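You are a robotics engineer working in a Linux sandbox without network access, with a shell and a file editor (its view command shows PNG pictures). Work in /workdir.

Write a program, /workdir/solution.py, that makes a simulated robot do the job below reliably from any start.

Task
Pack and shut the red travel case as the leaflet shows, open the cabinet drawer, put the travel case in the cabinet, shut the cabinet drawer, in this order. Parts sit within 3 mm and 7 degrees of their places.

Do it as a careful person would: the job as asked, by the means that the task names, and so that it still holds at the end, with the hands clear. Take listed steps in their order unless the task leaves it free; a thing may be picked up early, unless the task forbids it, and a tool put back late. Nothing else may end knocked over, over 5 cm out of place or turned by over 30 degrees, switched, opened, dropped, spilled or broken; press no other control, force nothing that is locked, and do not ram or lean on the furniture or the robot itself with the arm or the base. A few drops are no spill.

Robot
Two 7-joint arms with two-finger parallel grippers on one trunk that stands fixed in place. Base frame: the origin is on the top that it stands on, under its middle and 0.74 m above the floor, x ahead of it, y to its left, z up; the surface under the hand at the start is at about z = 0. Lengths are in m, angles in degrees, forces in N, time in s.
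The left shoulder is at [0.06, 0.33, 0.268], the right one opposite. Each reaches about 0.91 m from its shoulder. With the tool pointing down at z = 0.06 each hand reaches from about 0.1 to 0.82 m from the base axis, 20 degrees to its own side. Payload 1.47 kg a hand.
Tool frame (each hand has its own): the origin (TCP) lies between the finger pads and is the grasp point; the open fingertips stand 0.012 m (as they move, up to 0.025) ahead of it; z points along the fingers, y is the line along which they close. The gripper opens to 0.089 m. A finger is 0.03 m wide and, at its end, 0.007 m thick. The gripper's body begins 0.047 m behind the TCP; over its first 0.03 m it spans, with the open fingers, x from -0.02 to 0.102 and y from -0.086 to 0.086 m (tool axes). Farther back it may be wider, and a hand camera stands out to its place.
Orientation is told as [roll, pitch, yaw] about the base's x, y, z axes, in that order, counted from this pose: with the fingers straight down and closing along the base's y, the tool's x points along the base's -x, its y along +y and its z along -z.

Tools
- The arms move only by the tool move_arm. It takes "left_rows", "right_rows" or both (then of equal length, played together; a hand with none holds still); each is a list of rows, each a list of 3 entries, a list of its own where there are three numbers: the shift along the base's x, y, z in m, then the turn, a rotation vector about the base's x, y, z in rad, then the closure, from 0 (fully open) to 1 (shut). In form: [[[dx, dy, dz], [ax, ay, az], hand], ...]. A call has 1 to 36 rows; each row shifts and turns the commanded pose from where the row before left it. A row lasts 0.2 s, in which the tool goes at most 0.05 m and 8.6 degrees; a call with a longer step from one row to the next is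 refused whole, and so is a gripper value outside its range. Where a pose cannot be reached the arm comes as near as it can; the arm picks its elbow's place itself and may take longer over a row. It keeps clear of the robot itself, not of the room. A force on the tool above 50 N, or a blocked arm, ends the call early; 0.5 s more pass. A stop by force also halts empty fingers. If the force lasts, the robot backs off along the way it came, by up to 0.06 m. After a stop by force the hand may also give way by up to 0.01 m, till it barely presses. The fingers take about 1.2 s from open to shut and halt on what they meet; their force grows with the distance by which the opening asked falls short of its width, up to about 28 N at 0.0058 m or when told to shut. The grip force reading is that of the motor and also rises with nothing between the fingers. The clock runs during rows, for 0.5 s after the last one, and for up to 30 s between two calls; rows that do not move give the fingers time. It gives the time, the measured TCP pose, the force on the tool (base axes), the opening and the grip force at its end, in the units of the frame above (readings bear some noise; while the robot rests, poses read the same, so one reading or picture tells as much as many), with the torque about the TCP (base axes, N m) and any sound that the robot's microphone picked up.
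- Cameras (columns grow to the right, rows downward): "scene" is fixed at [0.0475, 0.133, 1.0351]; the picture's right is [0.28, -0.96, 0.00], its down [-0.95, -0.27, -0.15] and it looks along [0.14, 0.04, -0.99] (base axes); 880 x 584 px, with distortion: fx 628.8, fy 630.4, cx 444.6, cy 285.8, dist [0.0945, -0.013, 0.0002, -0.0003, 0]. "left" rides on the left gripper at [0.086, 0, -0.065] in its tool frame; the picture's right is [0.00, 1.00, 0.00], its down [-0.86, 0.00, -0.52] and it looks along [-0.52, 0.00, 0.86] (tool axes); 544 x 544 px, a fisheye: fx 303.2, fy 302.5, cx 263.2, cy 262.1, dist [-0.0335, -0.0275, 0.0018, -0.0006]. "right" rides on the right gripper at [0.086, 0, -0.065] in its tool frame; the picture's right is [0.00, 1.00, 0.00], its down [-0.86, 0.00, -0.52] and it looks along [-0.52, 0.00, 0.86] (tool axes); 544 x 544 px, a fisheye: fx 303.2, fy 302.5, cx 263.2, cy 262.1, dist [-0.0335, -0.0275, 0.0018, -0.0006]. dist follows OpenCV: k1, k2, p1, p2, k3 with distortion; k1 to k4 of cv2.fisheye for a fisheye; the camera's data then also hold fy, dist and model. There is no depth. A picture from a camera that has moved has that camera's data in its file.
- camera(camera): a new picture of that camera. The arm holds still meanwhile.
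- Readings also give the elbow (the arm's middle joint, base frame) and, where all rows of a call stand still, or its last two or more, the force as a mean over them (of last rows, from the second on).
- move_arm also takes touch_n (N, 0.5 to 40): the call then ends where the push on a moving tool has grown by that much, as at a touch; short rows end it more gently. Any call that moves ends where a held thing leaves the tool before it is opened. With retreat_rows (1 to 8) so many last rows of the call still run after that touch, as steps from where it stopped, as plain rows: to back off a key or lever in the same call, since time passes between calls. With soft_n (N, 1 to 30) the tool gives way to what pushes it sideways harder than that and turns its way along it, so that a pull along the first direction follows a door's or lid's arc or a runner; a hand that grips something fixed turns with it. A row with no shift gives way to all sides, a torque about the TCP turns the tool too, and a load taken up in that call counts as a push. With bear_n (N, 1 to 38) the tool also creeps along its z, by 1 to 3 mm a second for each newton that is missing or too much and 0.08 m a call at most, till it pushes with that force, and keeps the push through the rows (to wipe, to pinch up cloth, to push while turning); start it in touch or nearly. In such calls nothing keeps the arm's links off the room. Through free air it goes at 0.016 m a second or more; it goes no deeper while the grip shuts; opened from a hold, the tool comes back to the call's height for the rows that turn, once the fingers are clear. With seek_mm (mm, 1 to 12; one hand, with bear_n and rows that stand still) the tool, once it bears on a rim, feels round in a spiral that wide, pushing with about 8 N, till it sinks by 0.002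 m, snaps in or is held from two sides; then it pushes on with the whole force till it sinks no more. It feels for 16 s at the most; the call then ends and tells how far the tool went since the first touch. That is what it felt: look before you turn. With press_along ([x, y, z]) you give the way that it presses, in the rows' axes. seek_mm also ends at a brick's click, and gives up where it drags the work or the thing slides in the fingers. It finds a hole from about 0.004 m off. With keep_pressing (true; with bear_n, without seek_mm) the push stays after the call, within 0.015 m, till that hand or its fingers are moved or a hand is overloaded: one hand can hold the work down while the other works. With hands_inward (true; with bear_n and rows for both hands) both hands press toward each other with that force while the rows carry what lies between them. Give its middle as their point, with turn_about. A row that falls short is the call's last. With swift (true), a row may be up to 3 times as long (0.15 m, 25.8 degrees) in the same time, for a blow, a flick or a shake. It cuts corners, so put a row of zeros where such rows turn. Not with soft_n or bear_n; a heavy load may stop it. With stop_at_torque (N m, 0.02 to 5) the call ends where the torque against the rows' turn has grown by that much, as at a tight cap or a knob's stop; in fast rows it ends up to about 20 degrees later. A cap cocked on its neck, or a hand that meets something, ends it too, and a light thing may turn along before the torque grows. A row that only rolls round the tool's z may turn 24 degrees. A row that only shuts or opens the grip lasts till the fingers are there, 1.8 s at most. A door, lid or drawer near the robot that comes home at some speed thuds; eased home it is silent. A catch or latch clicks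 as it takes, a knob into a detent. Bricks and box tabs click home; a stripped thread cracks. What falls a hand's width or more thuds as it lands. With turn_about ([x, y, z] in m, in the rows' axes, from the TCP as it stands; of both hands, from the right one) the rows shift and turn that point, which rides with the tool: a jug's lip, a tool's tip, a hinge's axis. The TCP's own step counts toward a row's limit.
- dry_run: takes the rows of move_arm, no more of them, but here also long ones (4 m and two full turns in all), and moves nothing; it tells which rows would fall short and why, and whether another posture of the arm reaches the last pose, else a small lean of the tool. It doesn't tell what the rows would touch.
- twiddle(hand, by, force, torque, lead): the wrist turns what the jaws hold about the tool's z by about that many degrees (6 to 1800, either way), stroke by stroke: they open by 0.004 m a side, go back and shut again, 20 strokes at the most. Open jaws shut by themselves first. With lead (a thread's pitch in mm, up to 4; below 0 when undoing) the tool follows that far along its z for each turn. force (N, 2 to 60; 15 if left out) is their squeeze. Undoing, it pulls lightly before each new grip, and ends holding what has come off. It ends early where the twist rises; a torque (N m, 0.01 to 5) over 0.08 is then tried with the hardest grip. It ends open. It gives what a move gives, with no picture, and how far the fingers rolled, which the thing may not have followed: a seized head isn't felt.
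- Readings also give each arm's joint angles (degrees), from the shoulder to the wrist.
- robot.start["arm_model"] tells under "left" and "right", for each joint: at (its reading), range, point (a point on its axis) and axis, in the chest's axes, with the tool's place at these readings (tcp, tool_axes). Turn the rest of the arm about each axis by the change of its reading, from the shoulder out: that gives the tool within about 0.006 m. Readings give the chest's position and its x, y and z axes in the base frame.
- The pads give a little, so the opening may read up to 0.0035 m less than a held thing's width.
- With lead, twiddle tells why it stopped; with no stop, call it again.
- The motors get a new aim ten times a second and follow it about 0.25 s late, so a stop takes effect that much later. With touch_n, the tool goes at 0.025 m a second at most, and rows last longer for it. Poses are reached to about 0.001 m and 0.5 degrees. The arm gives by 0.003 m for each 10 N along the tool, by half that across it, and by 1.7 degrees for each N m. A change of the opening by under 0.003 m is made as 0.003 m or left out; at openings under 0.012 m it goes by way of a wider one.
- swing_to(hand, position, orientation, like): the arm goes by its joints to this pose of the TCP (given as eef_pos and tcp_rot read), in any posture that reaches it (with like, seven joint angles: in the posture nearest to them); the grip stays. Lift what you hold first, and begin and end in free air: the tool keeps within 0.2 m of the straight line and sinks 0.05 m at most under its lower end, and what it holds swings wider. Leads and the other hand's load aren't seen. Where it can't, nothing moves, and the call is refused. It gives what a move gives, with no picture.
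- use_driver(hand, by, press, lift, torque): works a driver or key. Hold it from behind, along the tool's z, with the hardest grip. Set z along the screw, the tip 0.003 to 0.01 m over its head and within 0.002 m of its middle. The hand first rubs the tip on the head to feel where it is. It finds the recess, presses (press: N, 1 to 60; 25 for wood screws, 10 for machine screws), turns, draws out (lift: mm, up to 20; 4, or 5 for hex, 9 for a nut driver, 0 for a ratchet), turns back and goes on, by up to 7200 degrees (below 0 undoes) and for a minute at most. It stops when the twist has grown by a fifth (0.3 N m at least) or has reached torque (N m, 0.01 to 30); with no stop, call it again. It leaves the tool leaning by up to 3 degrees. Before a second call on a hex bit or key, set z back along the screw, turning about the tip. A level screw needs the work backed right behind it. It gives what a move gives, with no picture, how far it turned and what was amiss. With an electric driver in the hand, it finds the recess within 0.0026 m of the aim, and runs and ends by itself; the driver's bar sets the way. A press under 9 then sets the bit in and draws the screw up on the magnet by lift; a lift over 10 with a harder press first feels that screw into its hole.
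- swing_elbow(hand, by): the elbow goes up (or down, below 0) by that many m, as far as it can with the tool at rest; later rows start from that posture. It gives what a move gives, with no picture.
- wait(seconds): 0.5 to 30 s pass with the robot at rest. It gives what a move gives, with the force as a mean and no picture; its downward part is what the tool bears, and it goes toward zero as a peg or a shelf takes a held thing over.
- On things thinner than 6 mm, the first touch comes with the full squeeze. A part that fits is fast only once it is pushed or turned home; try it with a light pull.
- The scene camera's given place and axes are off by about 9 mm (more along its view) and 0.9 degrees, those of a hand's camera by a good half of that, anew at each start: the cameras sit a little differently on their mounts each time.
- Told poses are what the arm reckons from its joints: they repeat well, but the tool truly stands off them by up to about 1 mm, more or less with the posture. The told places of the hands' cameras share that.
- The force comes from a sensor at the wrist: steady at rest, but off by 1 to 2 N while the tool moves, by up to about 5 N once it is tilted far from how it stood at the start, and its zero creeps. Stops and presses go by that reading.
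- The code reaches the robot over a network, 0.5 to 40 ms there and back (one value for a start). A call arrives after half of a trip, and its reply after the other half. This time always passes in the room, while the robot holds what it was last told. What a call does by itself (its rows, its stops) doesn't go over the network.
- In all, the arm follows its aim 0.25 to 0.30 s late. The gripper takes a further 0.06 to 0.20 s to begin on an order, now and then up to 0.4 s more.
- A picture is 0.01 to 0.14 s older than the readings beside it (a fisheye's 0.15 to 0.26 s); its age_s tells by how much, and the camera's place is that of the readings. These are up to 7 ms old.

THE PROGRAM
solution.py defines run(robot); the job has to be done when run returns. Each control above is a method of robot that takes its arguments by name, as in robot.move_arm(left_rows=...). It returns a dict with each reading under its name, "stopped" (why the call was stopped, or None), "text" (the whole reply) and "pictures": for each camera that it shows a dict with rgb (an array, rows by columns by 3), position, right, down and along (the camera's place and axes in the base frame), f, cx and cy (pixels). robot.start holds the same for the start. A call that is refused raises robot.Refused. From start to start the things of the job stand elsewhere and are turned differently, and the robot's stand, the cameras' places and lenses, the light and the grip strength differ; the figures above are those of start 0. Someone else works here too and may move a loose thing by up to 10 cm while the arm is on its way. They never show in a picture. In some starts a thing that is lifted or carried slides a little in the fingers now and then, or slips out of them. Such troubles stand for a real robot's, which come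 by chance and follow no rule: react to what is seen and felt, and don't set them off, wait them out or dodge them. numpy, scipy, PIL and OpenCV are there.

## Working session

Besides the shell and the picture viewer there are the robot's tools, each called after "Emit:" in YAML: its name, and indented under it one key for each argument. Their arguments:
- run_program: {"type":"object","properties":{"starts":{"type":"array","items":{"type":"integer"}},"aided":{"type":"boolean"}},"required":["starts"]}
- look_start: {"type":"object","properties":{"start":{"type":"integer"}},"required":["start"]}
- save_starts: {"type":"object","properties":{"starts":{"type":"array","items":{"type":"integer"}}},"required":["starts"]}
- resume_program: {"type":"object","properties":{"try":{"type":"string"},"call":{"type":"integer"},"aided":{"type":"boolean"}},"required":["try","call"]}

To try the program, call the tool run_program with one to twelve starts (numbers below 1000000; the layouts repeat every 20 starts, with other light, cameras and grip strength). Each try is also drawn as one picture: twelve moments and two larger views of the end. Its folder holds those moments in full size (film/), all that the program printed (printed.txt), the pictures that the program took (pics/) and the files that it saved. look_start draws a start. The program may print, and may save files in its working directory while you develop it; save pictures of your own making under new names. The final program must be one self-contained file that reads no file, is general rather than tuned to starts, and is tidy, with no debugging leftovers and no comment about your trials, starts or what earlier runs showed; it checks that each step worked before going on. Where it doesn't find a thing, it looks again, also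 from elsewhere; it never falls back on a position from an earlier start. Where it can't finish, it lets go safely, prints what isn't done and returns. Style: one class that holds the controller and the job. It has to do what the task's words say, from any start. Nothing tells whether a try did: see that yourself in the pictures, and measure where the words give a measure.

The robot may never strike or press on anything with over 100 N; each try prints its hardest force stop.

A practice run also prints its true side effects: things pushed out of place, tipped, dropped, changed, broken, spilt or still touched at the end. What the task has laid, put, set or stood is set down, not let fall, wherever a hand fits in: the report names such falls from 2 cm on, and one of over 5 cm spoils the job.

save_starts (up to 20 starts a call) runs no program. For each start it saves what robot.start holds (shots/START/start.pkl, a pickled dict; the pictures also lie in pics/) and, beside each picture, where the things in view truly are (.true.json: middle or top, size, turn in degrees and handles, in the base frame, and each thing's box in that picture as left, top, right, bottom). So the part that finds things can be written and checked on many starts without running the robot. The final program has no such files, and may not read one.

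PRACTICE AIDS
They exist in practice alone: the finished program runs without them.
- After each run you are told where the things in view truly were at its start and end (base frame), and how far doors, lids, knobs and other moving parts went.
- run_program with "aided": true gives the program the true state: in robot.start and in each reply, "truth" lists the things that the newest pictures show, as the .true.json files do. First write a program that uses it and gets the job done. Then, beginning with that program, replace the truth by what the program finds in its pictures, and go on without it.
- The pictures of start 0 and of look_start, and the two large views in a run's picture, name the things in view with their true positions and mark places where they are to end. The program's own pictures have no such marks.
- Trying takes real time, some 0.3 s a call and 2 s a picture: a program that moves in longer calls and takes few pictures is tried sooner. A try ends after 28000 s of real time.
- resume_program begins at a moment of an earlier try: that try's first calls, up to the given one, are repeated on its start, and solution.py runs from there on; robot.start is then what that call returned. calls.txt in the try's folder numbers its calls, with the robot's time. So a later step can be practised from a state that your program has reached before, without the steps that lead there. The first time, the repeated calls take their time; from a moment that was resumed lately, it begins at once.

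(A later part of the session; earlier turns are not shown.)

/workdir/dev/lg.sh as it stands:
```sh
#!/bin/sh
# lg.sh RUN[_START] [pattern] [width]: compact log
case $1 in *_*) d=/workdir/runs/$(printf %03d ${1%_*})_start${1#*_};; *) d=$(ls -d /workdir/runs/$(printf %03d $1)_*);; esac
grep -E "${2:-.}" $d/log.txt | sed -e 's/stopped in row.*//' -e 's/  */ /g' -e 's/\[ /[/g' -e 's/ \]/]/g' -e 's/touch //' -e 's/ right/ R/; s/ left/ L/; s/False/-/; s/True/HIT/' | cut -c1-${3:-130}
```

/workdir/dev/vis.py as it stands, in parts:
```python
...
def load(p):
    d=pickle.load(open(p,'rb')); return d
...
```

View /workdir/runs/040_start0/film.png

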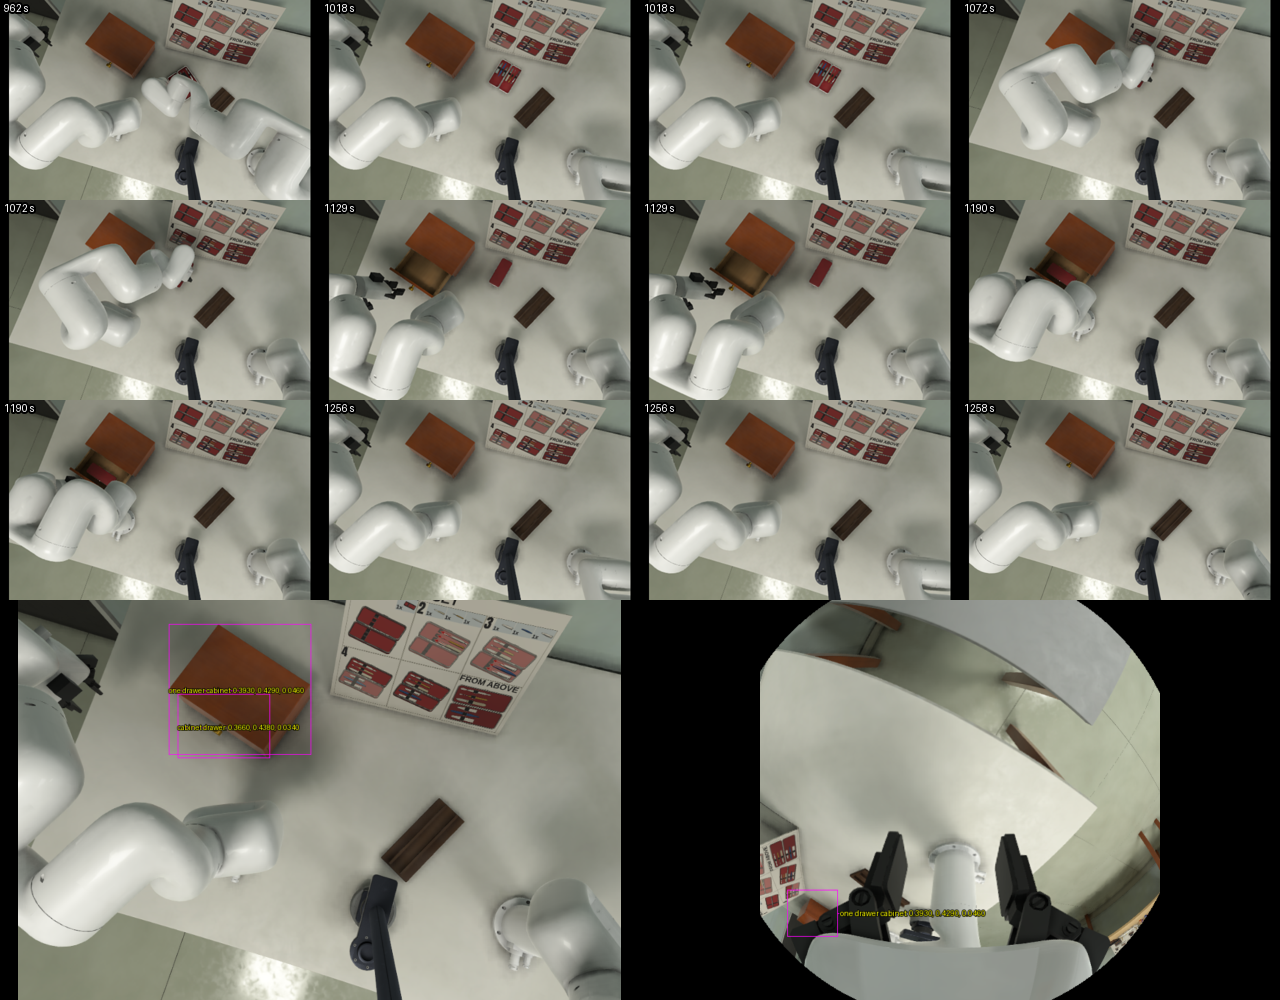

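Emit:
run_program:
  starts: [1,2,3,4,5,6]
  aided: true

```text
start 1: the program ran to its end; ended at 1407 s after 952 calls; force stops 0; side effects: none; picture: runs/041_start1/film.png
truly, at the start (base frame, m): travel case middle [0.329, -0.061, 0.007], turned -35.0 degrees; knurled cuticle pusher middle [0.241, -0.252, 0.02], turned -59.0 degrees; brass ear pick middle [0.323, -0.203, 0.02], turned -59.0 degrees; pocket nail file middle [0.268, -0.235, 0.02], turned -59.0 degrees; fingernail clipper middle [0.213, -0.268, 0.021], turned -59.0 degrees; slant tweezers middle [0.351, -0.186, 0.021], turned -59.0 degrees; toenail clipper middle [0.296, -0.219, 0.022], turned -59.0 degrees; cabinet drawer middle [0.328, 0.252, 0.034], slid to 0.0 (shut 0.0, open 0.135); one drawer cabinet middle [0.356, 0.257, 0.046], turned -81.0 degrees; knurled cuticle pusher elastic middle [0.353, 0.013, 0.009], slid to -0.0 (shut 0.0, open 0.004); brass ear pick elastic middle [0.343, -0.001, 0.009], slid to -0.0 (shut 0.0, open 0.004); travel case lid middle [0.361, -0.013, 0.004], turned to 180.0 degrees (shut 0.0, open 180.0); pocket nail file elastic middle [0.334, -0.014, 0.009], slid to -0.0 (shut 0.0, open 0.004); tool rest middle [0.282, -0.227, 0.009], turned -59.0 degrees; toenail clipper elastic middle [0.302, -0.061, 0.008], slid to -0.0 (shut 0.0, open 0.004); manicure leaflet middle [0.589, -0.24, 0.133], turned -81.0 degrees
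truly, at the end (base frame, m): travel case middle [0.357, 0.009, 0.007], turned -140.0 degrees; knurled cuticle pusher middle [0.422, -0.035, 0.009], turned -142.0 degrees; brass ear pick middle [0.41, -0.022, 0.009], turned -141.0 degrees; pocket nail file middle [0.402, -0.009, 0.009], turned -140.0 degrees; fingernail clipper middle [0.383, 0.009, 0.008], turned -140.0 degrees; slant tweezers middle [0.345, -0.001, 0.008], turned -139.0 degrees; toenail clipper middle [0.362, 0.036, 0.009], turned -140.0 degrees; cabinet drawer middle [0.328, 0.252, 0.034], slid to 0.0 (shut 0.0, open 0.135); slant tweezers elastic middle [0.375, 0.023, 0.007], slid to -0.0 (shut 0.0, open 0.004); toenail clipper elastic middle [0.364, 0.035, 0.008], slid to 0.0003 (shut 0.0, open 0.004); fingernail clipper elastic middle [0.385, 0.011, 0.008], slid to 0.0002 (shut 0.0, open 0.004); travel case lid middle [0.394, -0.035, 0.004], turned to 180.0 degrees (shut 0.0, open 180.0); pocket nail file elastic middle [0.401, -0.008, 0.009], slid to 0.0003 (shut 0.0, open 0.004); brass ear pick elastic middle [0.411, -0.021, 0.009], slid to 0.0003 (shut 0.0, open 0.004); knurled cuticle pusher elastic middle [0.422, -0.034, 0.009], slid to 0.0003 (shut 0.0, open 0.004); tool rest middle [0.32, -0.247, 0.009], turned -39.0 degrees
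truly, parts that move: cabinet drawer slides from 0 (shut) to 135 (open) mm: 0 at the start, 0 to 0 on the way, 0 at the end; knurled cuticle pusher elastic slides from 0 (shut) to 4 (open) mm: -0 at the start, -0 to 0.3 on the way, 0.3 at the end; brass ear pick elastic slides from 0 (shut) to 4 (open) mm: -0 at the start, -0 to 0.3 on the way, 0.3 at the end; travel case lid turns from 0 (shut) to 180 (open) degrees: 180 at the start, 180 to 181 on the way, 180 at the end; pocket nail file elastic slides from 0 (shut) to 4 (open) mm: -0 at the start, -0 to 0.3 on the way, 0.3 at the end; toenail clipper elastic slides from 0 (shut) to 4 (open) mm: -0 at the start, -0 to 0.5 on the way, 0.3 at the end; slant tweezers elastic slides from 0 (shut) to 4 (open) mm: -0 at the start, -0 to -0 on the way, -0 at the end; fingernail clipper elastic slides from 0 (shut) to 4 (open) mm: -0 at the start, -0 to 0.4 on the way, 0.2 at the end
pack the tweezers: the tweezers does not go into its place
pack the tweezers: the tweezers does not go into its place
pack the tweezers: the tweezers does not go into its place
pack the tweezers: the tweezers does not go into its place
Not done: pack the tweezers, shut the case, clear the drawer's way, open the drawer, put the case in the drawer, shut the drawer, tidy up

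start 2: the program ran to its end; ended at 951 s after 618 calls; force stops 0; side effects: none; picture: runs/041_start2/film.png
truly, at the start (base frame, m): travel case middle [0.295, 0.043, 0.007], turned 86.0 degrees; knurled cuticle pusher middle [0.264, -0.227, 0.02], turned -81.0 degrees; brass ear pick middle [0.359, -0.212, 0.02], turned -81.0 degrees; pocket nail file middle [0.296, -0.222, 0.02], turned -81.0 degrees; fingernail clipper middle [0.233, -0.232, 0.021], turned -81.0 degrees; slant tweezers middle [0.391, -0.206, 0.021], turned -81.0 degrees; toenail clipper middle [0.327, -0.217, 0.022], turned -81.0 degrees; cabinet drawer middle [0.37, 0.321, 0.034], slid to 0.0 (shut 0.0, open 0.135); one drawer cabinet middle [0.396, 0.309, 0.046], turned -115.0 degrees; manicure leaflet middle [0.611, -0.136, 0.133], turned -90.0 degrees; toenail clipper elastic middle [0.309, 0.02, 0.008], slid to -0.0 (shut 0.0, open 0.004); slant tweezers elastic middle [0.292, 0.021, 0.007], slid to -0.0 (shut 0.0, open 0.004); fingernail clipper elastic middle [0.276, 0.022, 0.007], slid to -0.0 (shut 0.0, open 0.004); tool rest middle [0.312, -0.219, 0.009], turned -81.0 degrees; pocket nail file elastic middle [0.252, 0.024, 0.009], slid to -0.0 (shut 0.0, open 0.004); brass ear pick elastic middle [0.236, 0.025, 0.009], slid to -0.0 (shut 0.0, open 0.004)
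truly, at the end (base frame, m): cabinet drawer middle [0.369, 0.321, 0.034], slid to 0.0 (shut 0.0, open 0.135); one drawer cabinet middle [0.396, 0.309, 0.046], turned -115.0 degrees
truly, parts that move: cabinet drawer slides from 0 (shut) to 135 (open) mm: 0 at the start, 0 to 135 on the way, 0 at the end; toenail clipper elastic slides from 0 (shut) to 4 (open) mm: -0 at the start, -0 to 0.5 on the way, 0.3 at the end; slant tweezers elastic slides from 0 (shut) to 4 (open) mm: -0 at the start, -0 to 0.6 on the way, 0.5 at the end; fingernail clipper elastic slides from 0 (shut) to 4 (open) mm: -0 at the start, -0 to 0.5 on the way, 0.4 at the end; pocket nail file elastic slides from 0 (shut) to 4 (open) mm: -0 at the start, -0 to 0.3 on the way, 0.3 at the end; brass ear pick elastic slides from 0 (shut) to 4 (open) mm: -0 at the start, -0 to 0.3 on the way, 0.3 at the end; knurled cuticle pusher elastic slides from 0 (shut) to 4 (open) mm: -0 at the start, -0 to 0.3 on the way, 0.3 at the end; travel case lid turns from 0 (shut) to 180 (open) degrees: 180 at the start, -0 to 181 on the way, -0 at the end
Done.

start 3: the program ran to its end; ended at 1084 s after 724 calls; force stops 0; side effects: none; picture: runs/041_start3/film.png
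truly, at the start (base frame, m): travel case middle [0.315, 0.017, 0.007], turned 7.0 degrees; knurled cuticle pusher middle [0.314, -0.146, 0.02], turned -121.0 degrees; brass ear pick middle [0.396, -0.196, 0.02], turned -121.0 degrees; pocket nail file middle [0.341, -0.163, 0.02], turned -121.0 degrees; fingernail clipper middle [0.286, -0.129, 0.021], turned -121.0 degrees; slant tweezers middle [0.423, -0.213, 0.021], turned -121.0 degrees; toenail clipper middle [0.368, -0.179, 0.022], turned -121.0 degrees; cabinet drawer middle [0.47, 0.379, 0.034], slid to 0.0 (shut 0.0, open 0.135); tool rest middle [0.355, -0.171, 0.009], turned -121.0 degrees; manicure leaflet middle [0.603, -0.066, 0.133], turned -94.0 degrees; toenail clipper elastic middle [0.296, -0.001, 0.008], slid to -0.0 (shut 0.0, open 0.004); slant tweezers elastic middle [0.294, 0.016, 0.007], slid to -0.0 (shut 0.0, open 0.004); fingernail clipper elastic middle [0.292, 0.031, 0.007], slid to -0.0 (shut 0.0, open 0.004); pocket nail file elastic middle [0.289, 0.056, 0.009], slid to -0.0 (shut 0.0, open 0.004); travel case lid middle [0.309, 0.075, 0.004], turned to 180.0 degrees (shut 0.0, open 180.0); brass ear pick elastic middle [0.287, 0.072, 0.009], slid to -0.0 (shut 0.0, open 0.004)
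truly, at the end (base frame, m): cabinet drawer middle [0.47, 0.38, 0.034], slid to 0.0 (shut 0.0, open 0.135); one drawer cabinet middle [0.498, 0.383, 0.046], turned -84.0 degrees
truly, parts that move: cabinet drawer slides from 0 (shut) to 135 (open) mm: 0 at the start, 0 to 135 on the way, 0 at the end; toenail clipper elastic slides from 0 (shut) to 4 (open) mm: -0 at the start, -0 to 0.5 on the way, 0.4 at the end; slant tweezers elastic slides from 0 (shut) to 4 (open) mm: -0 at the start, -0 to 0.5 on the way, 0.4 at the end; fingernail clipper elastic slides from 0 (shut) to 4 (open) mm: -0 at the start, -0 to 0.4 on the way, 0.3 at the end; pocket nail file elastic slides from 0 (shut) to 4 (open) mm: -0 at the start, -0 to 0.3 on the way, 0.3 at the end; travel case lid turns from 0 (shut) to 180 (open) degrees: 180 at the start, -0 to 181 on the way, -0 at the end; brass ear pick elastic slides from 0 (shut) to 4 (open) mm: -0 at the start, -0 to 0.3 on the way, 0.3 at the end; knurled cuticle pusher elastic slides from 0 (shut) to 4 (open) mm: -0 at the start, -0 to 0.3 on the way, 0.3 at the end
shut the drawer: the fingers met something on the way down
shut the drawer: the fingers met something on the way down
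Done.

start 4: the program ran to its end; ended at 709 s after 483 calls; force stops 0; side effects: none; picture: runs/041_start4/film.png
truly, at the start (base frame, m): travel case middle [0.203, 0.089, 0.007], turned -26.0 degrees; knurled cuticle pusher middle [0.253, -0.087, 0.02], turned -111.0 degrees; brass ear pick middle [0.343, -0.121, 0.02], turned -111.0 degrees; pocket nail file middle [0.283, -0.098, 0.02], turned -111.0 degrees; fingernail clipper middle [0.223, -0.076, 0.021], turned -111.0 degrees; slant tweezers middle [0.373, -0.132, 0.021], turned -111.0 degrees; toenail clipper middle [0.313, -0.11, 0.022], turned -111.0 degrees; cabinet drawer middle [0.438, 0.335, 0.034], slid to 0.0 (shut 0.0, open 0.135); one drawer cabinet middle [0.463, 0.321, 0.046], turned -120.0 degrees; manicure leaflet middle [0.553, -0.102, 0.133], turned -82.0 degrees; tool rest middle [0.298, -0.104, 0.009], turned -111.0 degrees; travel case lid middle [0.229, 0.141, 0.004], turned to 180.0 degrees (shut 0.0, open 180.0); pocket nail file elastic middle [0.202, 0.136, 0.009], slid to -0.0 (shut 0.0, open 0.004); brass ear pick elastic middle [0.209, 0.151, 0.009], slid to -0.0 (shut 0.0, open 0.004); knurled cuticle pusher elastic middle [0.216, 0.165, 0.009], slid to -0.0 (shut 0.0, open 0.004); fingernail clipper elastic middle [0.191, 0.114, 0.007], slid to -0.0 (shut 0.0, open 0.004)
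truly, at the end (base frame, m): travel case middle [0.243, 0.081, 0.007], turned -87.0 degrees; knurled cuticle pusher middle [0.317, 0.109, 0.009], turned -86.0 degrees; brass ear pick middle [0.3, 0.107, 0.009], turned -87.0 degrees; pocket nail file middle [0.284, 0.108, 0.009], turned -87.0 degrees; fingernail clipper middle [0.259, 0.105, 0.008], turned -87.0 degrees; slant tweezers middle [0.371, -0.132, 0.021], turned -111.0 degrees; toenail clipper middle [0.227, 0.071, 0.009], turned -87.0 degrees; cabinet drawer middle [0.438, 0.335, 0.034], slid to 0.0 (shut 0.0, open 0.135); cabinet top [0.445, 0.331, 0.023], turned -120.0 degrees; toenail clipper elastic middle [0.226, 0.102, 0.008], slid to -0.0 (shut 0.0, open 0.004); slant tweezers elastic middle [0.243, 0.103, 0.007], slid to -0.0 (shut 0.0, open 0.004); fingernail clipper elastic middle [0.259, 0.104, 0.008], slid to 0.0005 (shut 0.0, open 0.004); pocket nail file elastic middle [0.283, 0.105, 0.009], slid to 0.0003 (shut 0.0, open 0.004); travel case lid middle [0.301, 0.084, 0.004], turned to 180.0 degrees (shut 0.0, open 180.0); brass ear pick elastic middle [0.3, 0.106, 0.009], slid to 0.0003 (shut 0.0, open 0.004); knurled cuticle pusher elastic middle [0.316, 0.107, 0.009], slid to 0.0003 (shut 0.0, open 0.004)
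truly, parts that move: cabinet drawer slides from 0 (shut) to 135 (open) mm: 0 at the start, 0 to 0 on the way, 0 at the end; travel case lid turns from 0 (shut) to 180 (open) degrees: 180 at the start, 180 to 181 on the way, 180 at the end; pocket nail file elastic slides from 0 (shut) to 4 (open) mm: -0 at the start, -0 to 0.3 on the way, 0.3 at the end; brass ear pick elastic slides from 0 (shut) to 4 (open) mm: -0 at the start, -0 to 0.3 on the way, 0.3 at the end; knurled cuticle pusher elastic slides from 0 (shut) to 4 (open) mm: -0 at the start, -0 to 0.3 on the way, 0.3 at the end; fingernail clipper elastic slides from 0 (shut) to 4 (open) mm: -0 at the start, -0 to 0.6 on the way, 0.5 at the end; toenail clipper elastic slides from 0 (shut) to 4 (open) mm: -0 at the start, -0 to -0 on the way, -0 at the end; slant tweezers elastic slides from 0 (shut) to 4 (open) mm: -0 at the start, -0 to -0 on the way, -0 at the end
pack the fingernail clipper: the right arm stopped: stopped in row 4 (right hand): the held thing left the tool; the commanded pose is now the measured one
pack the toenail clipper: the toenail clipper is not in its lane
pack the toenail clipper: the toenail clipper is not in its lane
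pack the toenail clipper: the toenail clipper is not in its lane
pack the toenail clipper: the toenail clipper is not in its lane
Not done: pack the toenail clipper, pack the tweezers, shut the case, clear the drawer's way, open the drawer, put the case in the drawer, shut the drawer, tidy up

start 5: the program ran to its end; ended at 353 s after 240 calls; force stops 4, the hardest at 79 N; side effects: none; picture: runs/041_start5/film.png
truly, at the start (base frame, m): travel case middle [0.358, -0.07, 0.007], turned 7.0 degrees; knurled cuticle pusher middle [0.301, -0.208, 0.02], turned -91.0 degrees; brass ear pick middle [0.397, -0.21, 0.02], turned -91.0 degrees; pocket nail file middle [0.333, -0.208, 0.02], turned -91.0 degrees; fingernail clipper middle [0.269, -0.207, 0.021], turned -91.0 degrees; slant tweezers middle [0.429, -0.21, 0.021], turned -91.0 degrees; toenail clipper middle [0.365, -0.209, 0.022], turned -91.0 degrees; cabinet drawer middle [0.425, 0.261, 0.034], slid to 0.0 (shut 0.0, open 0.135); one drawer cabinet middle [0.454, 0.26, 0.046], turned -93.0 degrees; toenail clipper elastic middle [0.338, -0.088, 0.008], slid to -0.0 (shut 0.0, open 0.004); slant tweezers elastic middle [0.336, -0.072, 0.007], slid to -0.0 (shut 0.0, open 0.004); fingernail clipper elastic middle [0.334, -0.056, 0.007], slid to -0.0 (shut 0.0, open 0.004); pocket nail file elastic middle [0.331, -0.032, 0.009], slid to -0.0 (shut 0.0, open 0.004); tool rest middle [0.349, -0.209, 0.009], turned -91.0 degrees; brass ear pick elastic middle [0.328, -0.015, 0.009], slid to -0.0 (shut 0.0, open 0.004); travel case lid middle [0.35, -0.013, 0.004], turned to 180.0 degrees (shut 0.0, open 180.0)
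truly, at the end (base frame, m): travel case middle [0.335, -0.021, 0.007], turned -140.0 degrees; knurled cuticle pusher middle [0.4, -0.064, 0.009], turned -142.0 degrees; brass ear pick middle [0.389, -0.049, 0.009], turned -140.0 degrees; pocket nail file middle [0.333, -0.208, 0.02], turned -91.0 degrees; fingernail clipper middle [0.269, -0.207, 0.021], turned -91.0 degrees; slant tweezers middle [0.429, -0.21, 0.021], turned -91.0 degrees; toenail clipper middle [0.365, -0.209, 0.022], turned -91.0 degrees; cabinet drawer middle [0.425, 0.261, 0.034], slid to 0.0 (shut 0.0, open 0.135); travel case lid middle [0.372, -0.065, 0.004], turned to 180.0 degrees (shut 0.0, open 180.0); pocket nail file elastic middle [0.378, -0.038, 0.009], slid to -0.0 (shut 0.0, open 0.004); brass ear pick elastic middle [0.389, -0.051, 0.009], slid to 0.0003 (shut 0.0, open 0.004); knurled cuticle pusher elastic middle [0.4, -0.063, 0.009], slid to 0.0003 (shut 0.0, open 0.004); fingernail clipper elastic middle [0.363, -0.019, 0.007], slid to -0.0 (shut 0.0, open 0.004); slant tweezers elastic middle [0.352, -0.007, 0.007], slid to -0.0 (shut 0.0, open 0.004); toenail clipper elastic middle [0.342, 0.006, 0.008], slid to -0.0 (shut 0.0, open 0.004); tool rest middle [0.349, -0.209, 0.009], turned -91.0 degrees
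truly, parts that move: cabinet drawer slides from 0 (shut) to 135 (open) mm: 0 at the start, 0 to 0 on the way, 0 at the end; toenail clipper elastic slides from 0 (shut) to 4 (open) mm: -0 at the start, -0 to -0 on the way, -0 at the end; slant tweezers elastic slides from 0 (shut) to 4 (open) mm: -0 at the start, -0 to -0 on the way, -0 at the end; fingernail clipper elastic slides from 0 (shut) to 4 (open) mm: -0 at the start, -0 to -0 on the way, -0 at the end; pocket nail file elastic slides from 0 (shut) to 4 (open) mm: -0 at the start, -0 to -0 on the way, -0 at the end; brass ear pick elastic slides from 0 (shut) to 4 (open) mm: -0 at the start, -0 to 0.3 on the way, 0.3 at the end; travel case lid turns from 0 (shut) to 180 (open) degrees: 180 at the start, 180 to 181 on the way, 180 at the end; knurled cuticle pusher elastic slides from 0 (shut) to 4 (open) mm: -0 at the start, -0 to 0.3 on the way, 0.3 at the end
pack the ear pick: the left arm stopped: stopped in row 24 (right hand): the force on the tool passed its limit at 50 N (the readings are from after the stop) (hand on the other arm); the commanded pose is now the measured one
pack the ear pick: the left arm stopped: stopped in row 7 (left hand): the force on the tool passed its limit at 78 N (the readings are from after the stop) (hand on the other arm); the commanded pose is now the measured one
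pack the ear pick: the left arm stopped: stopped in row 4 (left hand): the force on the tool passed its limit at 79 N (the readings are from after the stop) (hand on the other arm); the commanded pose is now the measured one
pack the ear pick: the left arm stopped: stopped in row 26 (left hand): the force on the tool passed its limit at 57 N (the readings are from after the stop) (hand on the other arm); the commanded pose is now the measured one
Not done: pack the ear pick, pack the nail file, pack the fingernail clipper, pack the toenail clipper, pack the tweezers, shut the case, clear the drawer's way, open the drawer, put the case in the drawer, shut the drawer, tidy up

start 6: the program ran to its end; ended at 931 s after 611 calls; force stops 0; side effects: none; picture: runs/041_start6/film.png
truly, at the start (base frame, m): travel case middle [0.406, -0.07, 0.007], turned -4.0 degrees; knurled cuticle pusher middle [0.311, -0.305, 0.02], turned -81.0 degrees; brass ear pick middle [0.406, -0.29, 0.02], turned -81.0 degrees; pocket nail file middle [0.342, -0.3, 0.02], turned -81.0 degrees; fingernail clipper middle [0.279, -0.31, 0.021], turned -81.0 degrees; slant tweezers middle [0.437, -0.285, 0.021], turned -81.0 degrees; toenail clipper middle [0.374, -0.295, 0.022], turned -81.0 degrees; cabinet drawer middle [0.367, 0.246, 0.034], slid to 0.0 (shut 0.0, open 0.135); one drawer cabinet middle [0.391, 0.23, 0.046], turned -124.0 degrees; manicure leaflet middle [0.628, -0.228, 0.133], turned -96.0 degrees; knurled cuticle pusher elastic middle [0.389, 0.006, 0.009], slid to -0.0 (shut 0.0, open 0.004); brass ear pick elastic middle [0.388, -0.011, 0.009], slid to -0.0 (shut 0.0, open 0.004); pocket nail file elastic middle [0.387, -0.027, 0.009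], slid to -0.0 (shut 0.0, open 0.004); travel case lid middle [0.41, -0.012, 0.004], turned to 180.0 degrees (shut 0.0, open 180.0); fingernail clipper elastic middle [0.385, -0.052, 0.007], slid to -0.0 (shut 0.0, open 0.004); tool rest middle [0.358, -0.297, 0.009], turned -81.0 degrees
truly, at the end (base frame, m): cabinet drawer middle [0.366, 0.246, 0.034], slid to 0.0 (shut 0.0, open 0.135)
truly, parts that move: cabinet drawer slides from 0 (shut) to 135 (open) mm: 0 at the start, 0 to 135 on the way, 0 at the end; knurled cuticle pusher elastic slides from 0 (shut) to 4 (open) mm: -0 at the start, -0 to 0.3 on the way, 0.3 at the end; brass ear pick elastic slides from 0 (shut) to 4 (open) mm: -0 at the start, -0 to 0.3 on the way, 0.3 at the end; pocket nail file elastic slides from 0 (shut) to 4 (open) mm: -0 at the start, -0 to 0.3 on the way, 0.3 at the end; travel case lid turns from 0 (shut) to 180 (open) degrees: 180 at the start, -0 to 181 on the way, -0 at the end; fingernail clipper elastic slides from 0 (shut) to 4 (open) mm: -0 at the start, -0 to 0.4 on the way, 0.3 at the end; toenail clipper elastic slides from 0 (shut) to 4 (open) mm: -0 at the start, -0 to 0.4 on the way, 0.3 at the end; slant tweezers elastic slides from 0 (shut) to 4 (open) mm: -0 at the start, -0 to 0.5 on the way, 0.4 at the end
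Done.
```

```bash
cd /workdir && dev/lg.sh 41_5 . 170 | sed -n '/pack the ear/,$p' | head -60; grep -n -B1 -A1 'force' runs/041_start5/calls.txt | head -20; head -3 runs/041_start5/calls.txt
```

```text
== 6 pack the ear pick call 167 t=243 real 137
 pic 24 R [397. -245.2 90.1 -90.9 0.2 0.1] j [24 -9 -10 152 -2 36 -73] t=252
 match ear pick [397.7 -206.6 -91.] d [-1.2 -0.4 0.] 0.57
 R - [396.8 -234. 46.7 -90.9 0.2 0.] off [-0.4 0.6 -0.5] F [-0.1 0. 0.1] gap 18.9 
 R HIT [396.8 -234.1 43.3 -90.9 0.2 0.1] off [-0.4 0.5 5.1] F [-0.1 0. 0.6] gap 18.9 
 R - [397.5 -244. 43.4 -90.9 -0.1 0.1] off [0.5 0.1 1.9] F [-1.5 0.1 5.4] gap 19.2 
 closed R [397.2 -244.2 42.9 -90.9 0.2 0.2] gap 5.2 grip 27.1 F [-0.2 0.1 4.2]
 MOVED pickb [-90 172 21] -49
 pic 25 R [280.2 -59.3 64.4 -139.9 -0.1 -0.2] j [36 -4 15 153 2 31 8] t=266
 match ear pick [308.7 -34.3 -139.9] d [-0.4 -0.8 0.] 0.50
 tip_in_hand ear pick [74.9 -0.8 24.8]
 match case [352. -37.5 -140.] d [-1. -0. 0.] 0.88
 fit case (array([351.1, -38.1, -140.]), 112)
 R - [326. -97.6 40. -140. -7. -0.3] off [0.1 0.3 0.3] F [-0.3 -0.2 0.8] gap 4.8 
 R - [341.4 -84.3 35.3 -140. -2.3 -0.1] off [-1. -0.3 0.6] F [-0.2 0.1 0.3] gap 4.8 
 MOVED pickb [60 -26 -32] 0
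 pic 26 R [314.9 -77.7 71.8 -159.9 18. -0.1] j [20 -10 24 164 -19 9 44] t=279
 match case [351.9 -37.4 -140.] d [-1. 0. 0.] 0.77
 fit case (array([352.2, -37.3, -139.9]), 95)
 true lie [3.5 27.8 0.]
 match ear pick [368.4 -60.2 -139.9] d [2.4 -0.8 0.] 0.69
 lie_of ear pick [2.4 28. 0.]
 closed R [327.9 -88.8 47.1 130. 0.1 -0.2] gap 0.0 grip 23.0 F [0. -0.1 0.3]
 elbow {'hand': 'left', 'by': 0.3} [-120 -26 150 118 45 56 40] [0.1689, 0.194, 0.5101] 
 L HIT [414.5 15.2 30.9 -139.7 -25. 0.1] off [0.3 0.3 3.9] F [0.5 0.9 -0.2] gap 58.1 
 R - [327.9 -88.8 32. 130. 0. -0.2] off [-0.6 0.1 0.2] F [-0.1 -0.1 0.1] gap 0.0 
 R - [351.8 -69.8 32.4 130. 0.1 -0.2] off [-1.2 -0. 0.6] F [-0.3 -0.5 1.4] gap 0.0 
 elbow {'hand': 'left', 'by': 0.3} [-173 29 118 132 -28 66 23] [-0.056, 0.3901, 0.5359] 
 MOVED pickb [21 17 0] 0
 pic 27 R [333.9 -8.7 71.4 130.2 18. -0.3] j [27 11 29 132 -32 47 130] t=312
 match case [352.2 -37.3 -139.9] d [-0. 0. 0.] 0.67
 fit case (array([352. , -37.7, -139.9]), 108)
 true lie [-23.5 28.3 0.]
 match ear pick [388.1 -43.9 -139.9] d [-23.6 -0.8 0.] 0.56
 lie_of ear pick [-23.6 28. 0.]
 elbow {'hand': 'right', 'by': 0.3} [10 8 30 141 -8 31 7] [0.1438, -0.288, 0.5511] 
pack the ear pick: the L arm stopped: 
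== 6 pack the ear pick call 221 t=327 real 180
pack the ear pick: the L arm stopped: 
== 6 pack the ear pick call 223 t=329 real 181
pack the ear pick: the L arm stopped: 
== 6 pack the ear pick call 225 t=331 real 182
 elbow {'hand': 'left', 'by': 0.3} [-174 28 119 132 -27 65 22] [-0.0528, 0.3859, 0.5371] 
 pic 28 R [356. -115.1 72. -107.4 18. 0.4] j [26 -7 10 159 41 17 -74] t=342
 match case [352. -37.7 -139.9] d [-0. 0. 0.] 0.87
 fit case (array([352.1, -37.7, -139.9]), 117)
 true lie [-23.5 28.3 0.]
 match ear pick [388.4 -44.2 -139.9] d [-23.6 -0.4 0.] 0.58
 lie_of ear pick [-23.6 28.4 0.]
 closed R [368.6 -60.4 50.3 -139.7 -0.2 0.3] gap 0.0 grip 22.3 F [0.1 0. 0.1]
pack the ear pick: the L arm stopped: 
Not done: pack the ear pick, pack the nail file, pack the fingernail clipper, pack the toenail clipper, pack the tweezers, shut the case, clear the drawer's way, open the
1 0.9 s move_arm
2 1.7 s move_arm
3 6.2 s swing_to
```

View /workdir/runs/041_start5/film.png

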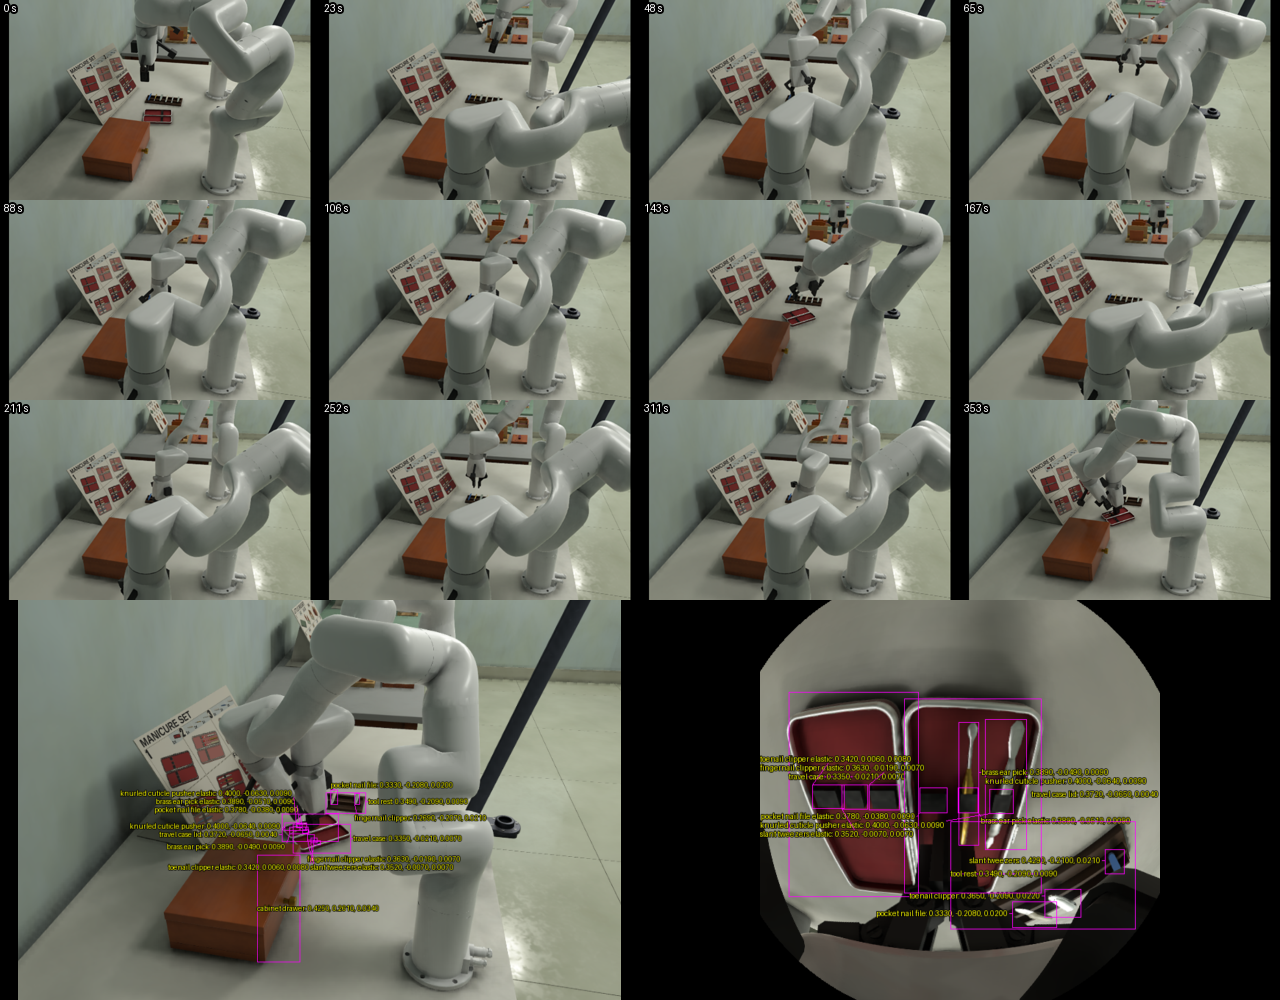

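```bash
cd /workdir && dev/lg.sh 41_5 'elbow|^==|pic.* left' 140 | head -30; for s in 1 2 3 4 6; do echo $s; dev/lg.sh 41_$s 'elbow' 140 | sed "s/.*'hand': '\(.\).*0.3} /\1/; s/\] \[.*/]/" | tr '\n' ' ' | cut -c1-900; echo; done; python - <<'E'
import pickle
s=pickle.load(open('shots/0/start.pkl','rb'))
print([(j['range']) for j in s['arm_model']['left']['joints']] if 'joints' in s['arm_model']['left'] else s['arm_model']['left'])
E
```

```text
== 0 find the things call 0 t=0 real 0
 pic 2 L [300.4 249.8 330.4 -180. 15.1 0.] j [47 -60 -13 146 -21 82 41] t=13
== 1 calibrate the R hand's camera call 8 t=13 real 10
 elbow {'hand': 'left', 'by': 0.3} [-30 -14 -29 133 -8 59 6] [0.0219, 0.3369, 0.5629] 
 elbow {'hand': 'right', 'by': 0.3} [69 -31 -27 161 -26 31 19] [0.0422, -0.4459, 0.542] 
 elbow {'hand': 'right', 'by': 0.3} [88 -12 -60 150 11 38 -105] [0.1041, -0.3688, 0.5599] 
 elbow {'hand': 'right', 'by': 0.3} [49 13 -20 125 31 47 -118] [0.1487, -0.254, 0.5419] 
== 2 make room to work call 44 t=60 real 39
 elbow {'hand': 'right', 'by': 0.3} [8 -38 -8 165 16 48 -83] [-0.0791, -0.358, 0.53] 
== 3 feel the height of the case call 70 t=98 real 64
== 4 calibrate the L hand's camera call 77 t=108 real 68
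 elbow {'hand': 'right', 'by': 0.3} [-33 -34 -21 133 -12 79 12] [-0.054, -0.276, 0.5379] 
 elbow {'hand': 'left', 'by': 0.3} [19 -10 37 154 1 17 17] [0.0358, 0.3049, 0.5639] 
 pic 13 L [302.5 -0.9 111. 141.9 18.3 0.] j [19 -10 37 154 1 16 17] t=130
 pic 14 L [433.9 -28.6 91.5 48.6 18.1 0.1] j [19 21 19 115 15 46 -104] t=135
 pic 15 L [352.1 44.6 91.1 48.6 18.1 0.1] j [14 3 22 139 25 42 -113] t=138
 elbow {'hand': 'left', 'by': 0.3} [20 -19 33 152 21 27 -15] [-0.0041, 0.323, 0.5589] 
 pic 16 L [313.2 9.7 161. 128.5 18.2 -0.1] j [20 -19 33 152 21 27 -15] t=145
 elbow {'hand': 'left', 'by': 0.3} [-41 -9 107 140 -14 39 106] [0.047, 0.252, 0.5551] 
 pic 17 L [271.1 -18.6 90.9 -151.6 18.1 0.1] j [-41 -9 107 140 -14 39 106] t=152
 elbow {'hand': 'left', 'by': 0.3} [-85 -23 149 115 -9 45 100] [0.0751, 0.1711, 0.5191] 
 pic 18 L [323.6 -116.2 91.1 -151.6 18.1 0.1] j [-85 -23 149 115 -9 45 100] t=156
 elbow {'hand': 'left', 'by': 0.3} [-97 -7 152 134 5 39 28] [0.096, 0.2499, 0.5519] 
 pic 19 L [315.3 -24. 87.4 158.5 0. -0.1] j [-97 -7 152 134 5 39 28] t=161
== 5 pack the cuticle pusher call 115 t=161 real 97
 elbow {'hand': 'left', 'by': 0.3} [-171 30 117 132 -29 66 24] [-0.0622, 0.394, 0.532] 
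 elbow {'hand': 'left', 'by': 0.3} [-123 -25 155 119 43 54 41] [0.173, 0.2013, 0.511] 
 elbow {'hand': 'left', 'by': 0.3} [-174 28 119 131 -26 65 22] [-0.0508, 0.387, 0.538] 
== 6 pack the ear pick call 167 t=243 real 137
 elbow {'hand': 'left', 'by': 0.3} [-120 -26 150 118 45 56 40] [0.1689, 0.194, 0.5101] 
1
l[-11 -19 -46 133 -16 61 13] r[-35 -34 -20 134 -11 78 12] r[78 -11 -50 151 14 39 -108] r[64 13 -34 127 35 49 -120] r[73 -4 -30 147 -4 36 -29] r[8 -45 -13 167 9 59 -102] r[-5 -5 32 154 5 30 -8] r[-33 -34 -22 133 -12 79 12] l[-1 -15 57 154 26 18 -4] l[9 22 26 116 11 46 -101] l[3 3 30 139 24 42 -113] l[36 -18 12 153 9 27 -7] l[3 3 59 140 -31 43 118] l[36 22 28 115 -36 51 119] l[10 7 40 135 -7 38 37] r[16 -31 -12 170 -9 40 -127] r[13 -6 30 158 -26 12 54] r[29 -24 -22 164 -14 39 -121] l[-30 -15 -30 133 -8 60 7] r[12 1 37 147 -1 32 11] r[3 -4 47 155 -28 13 57] r[4 10 42 142 -14 30 109] l[-29 -15 -30 133 -8 59 6] r[41 18 20 122 -29 51 132] l[-29 -15 -30 133 -8 60 6] l[-29 -15 -31 133 -8 60 6] l[-29 -15 -31 133 -8 60 6] l[-29 -15 -30 133 -8 60 7] l[-29 -15 -30 133 -8 60 7] l[-29 -15 -30 133 -9 60 7] l[-29 -15 -31 133 -9 60 7] l[-29 -15 -31 133 -9 60 7] l[-29 -15 -31 133 -8 60 6] l[-29 -14 -31 13

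2
l[-14 -18 -44 133 -14 60 11] r[117 -13 -72 147 8 38 -102] r[172 -24 -123 125 -3 42 -92] r[137 -1 -78 143 -2 37 -31] r[3 -38 -4 164 17 56 -102] r[-17 0 37 148 0 31 11] r[18 -4 32 151 38 28 -92] r[33 10 27 136 -8 34 161] r[5 13 44 138 -18 33 24] r[19 -10 39 159 -18 15 56] l[16 -7 50 148 -19 39 111] l[34 16 32 124 -35 49 120] l[18 -1 35 144 1 36 32] r[34 -28 -25 166 -18 40 -93] r[27 -18 -16 160 -8 37 -100] l[-29 -15 -30 133 -8 60 6] r[31 -36 -26 171 -22 44 -93] l[-29 -15 -30 133 -9 59 7] l[-29 -14 -30 133 -8 60 7] r[35 12 21 135 -8 33 -154] l[-29 -15 -30 133 -8 60 7] l[-30 -15 -30 133 -8 60 7] l[-29 -15 -30 133 -8 60 7] l[-29 -15 -30 133 -9 59 7] r[162 -13 -143 143 50 60 -148] r[94 -5 -42 142 -5 41 19] r[74 -22 -19 159 -27 27 40] r[-57 -31 -3 134 -1 77 2] l[10 -47 13 152 -8 75 96] l[20 0 47 136 -22 50 118] l[78 11 -40 137 43 49 -136] l[-13 -29 -18 162 6 66 -147] l[-66 -34 -13 171 12 67 -112

3
l[-13 -18 -45 133 -15 61 12] r[126 -12 -85 144 7 38 -101] r[170 -28 -125 120 -7 43 -89] r[160 -10 -107 138 -16 39 -20] r[29 -43 -20 168 1 41 -54] r[115 3 -42 147 -20 13 42] r[104 18 -30 129 15 35 -8] r[-40 -33 -16 134 -9 78 9] l[40 -39 -22 170 5 48 -99] l[69 -43 14 176 -9 53 116] l[-20 -16 -38 133 -12 60 9] r[32 12 41 136 -13 35 13] l[-22 -16 -37 133 -11 60 9] l[-21 -16 -37 133 -11 60 9] l[-51 -13 -9 133 -2 59 2] l[-11 -24 30 173 58 44 39] r[61 -17 -45 155 -19 38 -26] r[28 13 45 135 -15 35 14] r[11 9 55 147 0 10 -27] r[45 17 26 130 -14 33 -77] r[27 19 33 126 12 35 -92] r[60 9 13 135 -3 34 5] r[33 18 30 127 14 33 -89] r[32 18 32 127 14 33 -88] r[33 13 40 134 -15 35 15] r[16 10 52 146 -5 11 -18] r[58 12 14 135 -6 31 -80] r[-38 -10 115 146 16 12 5] r[-69 -21 140 126 21 38 -13] r[-104 -23 170 118 6 38 -87] r[-115 -20 173 117 27 46 -111] r[-175 52 135 131 -33 90 35] l[64 -36 12 175 -14 43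 107

4
l[-14 -18 -44 133 -14 61 12] r[108 5 -52 138 32 44 -119] r[77 22 -22 113 34 52 -117] r[99 7 -30 134 6 38 -37] r[39 -42 -12 169 9 41 -57] r[-44 -32 -13 134 -7 78 8] l[54 -40 11 175 -11 32 54] l[105 -6 -74 144 18 40 -112] l[45 -23 -19 164 14 42 -113] l[60 -34 6 174 -22 38 94] l[-23 -16 -36 133 -11 60 8] r[25 -25 27 164 18 40 -32] r[25 2 36 146 -2 32 -26] r[11 4 42 147 25 15 -57] l[-24 -15 -35 133 -10 60 8] l[-24 -16 -35 133 -10 60 8] l[-25 -15 -34 133 -10 60 8] l[-26 -15 -33 133 -9 59 7] r[99 21 -37 127 21 37 132] l[-26 -15 -33 133 -9 60 8] r[77 34 -10 93 -1 67 155] l[-26 -15 -33 133 -9 60 8] l[-26 -15 -33 133 -10 60 8] l[-25 -16 -34 133 -10 60 8] l[-26 -15 -33 133 -10 59 8] r[86 15 -22 131 10 34 143] l[-26 -15 -33 132 -9 60 7] r[71 -20 -35 159 -19 39 -16] r[95 -3 -30 156 30 12 -57] r[98 -3 -33 155 30 12 -57] r[97 -3 -32 156 30 12 -56] r[99 -3 -35 156 27 13 -55] 

6
l[-10 -19 -47 133 -16 61 13] r[62 -23 -25 155 -20 29 15] r[107 -7 -83 144 16 39 -108] r[171 -20 -144 120 9 43 -101] r[156 -5 -119 139 -8 37 -26] r[141 38 -158 161 36 60 -111] r[146 -13 -121 137 12 34 -95] r[165 -22 -126 130 -28 39 -117] r[147 6 -112 154 12 28 -16] r[174 30 -142 171 59 31 -80] r[170 13 -128 160 20 28 -17] r[95 33 -162 133 9 78 -10] l[21 -3 37 137 4 26 -3] l[51 15 20 122 -32 48 115] l[46 18 14 118 -7 43 37] l[-16 -17 -42 133 -14 60 11] r[154 32 -151 168 22 42 -116] r[170 28 -124 165 39 39 -32] r[167 21 -143 167 59 26 -87] r[168 10 -138 160 14 27 -116] l[-40 -14 -20 133 -5 59 4] r[137 0 -129 146 26 41 -125] r[144 6 -115 155 12 27 -115] l[18 34 26 109 15 43 72] r[134 0 -126 145 26 41 -125] r[128 13 -126 151 17 38 -111] r[175 26 -132 166 32 36 -30] r[168 21 -144 167 57 28 -90] r[166 12 -136 162 17 27 -119] r[141 0 -130 146 27 41 -124] r[146 24 -146 162 21 40 -116] r[169 28 -1

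{'at': [-35.85, -21.61, 4.13, 121.56, 1.38, 80.0, 147.56], 'range': [[-175.0, 175.0], [-116.0, 118.0], [-175.0, 175.0], [-3.0, 181.0], [-175.0, 175.0], [-95.0, 178.0], [-175.0, 175.0]], 'point': [[0.06, 0.33, 0.0], [0.06, 0.33, 0.0], [-0.0275, 0.2668, 0.2724], [0.0142, 0.2922, 0.2917], [0.3119, 0.4778, 0.3085], [0.3119, 0.4778, 0.3085], [0.376, 0.5186, 0.2116]], 'axis': [[0.0, 0.0, -1.0], [-0.5857, 0.8105, 0.0], [0.2985, 0.2157, -0.9297], [-0.5299, 0.8476, 0.0265], [-0.8326, -0.5259, 0.1736], [-0.5336, 0.8457, 0.0028], [0.0014, -0.0024, 1.0]], 'slides': [False, False, False, False, False, False, False], 'tcp': [0.3758, 0.5189, 0.0618], 'tool_axes': [[-1.0, 0.0033, 0.0014], [0.0033, 1.0, 0.0024], [-0.0014, 0.0024, -1.0]]}
```

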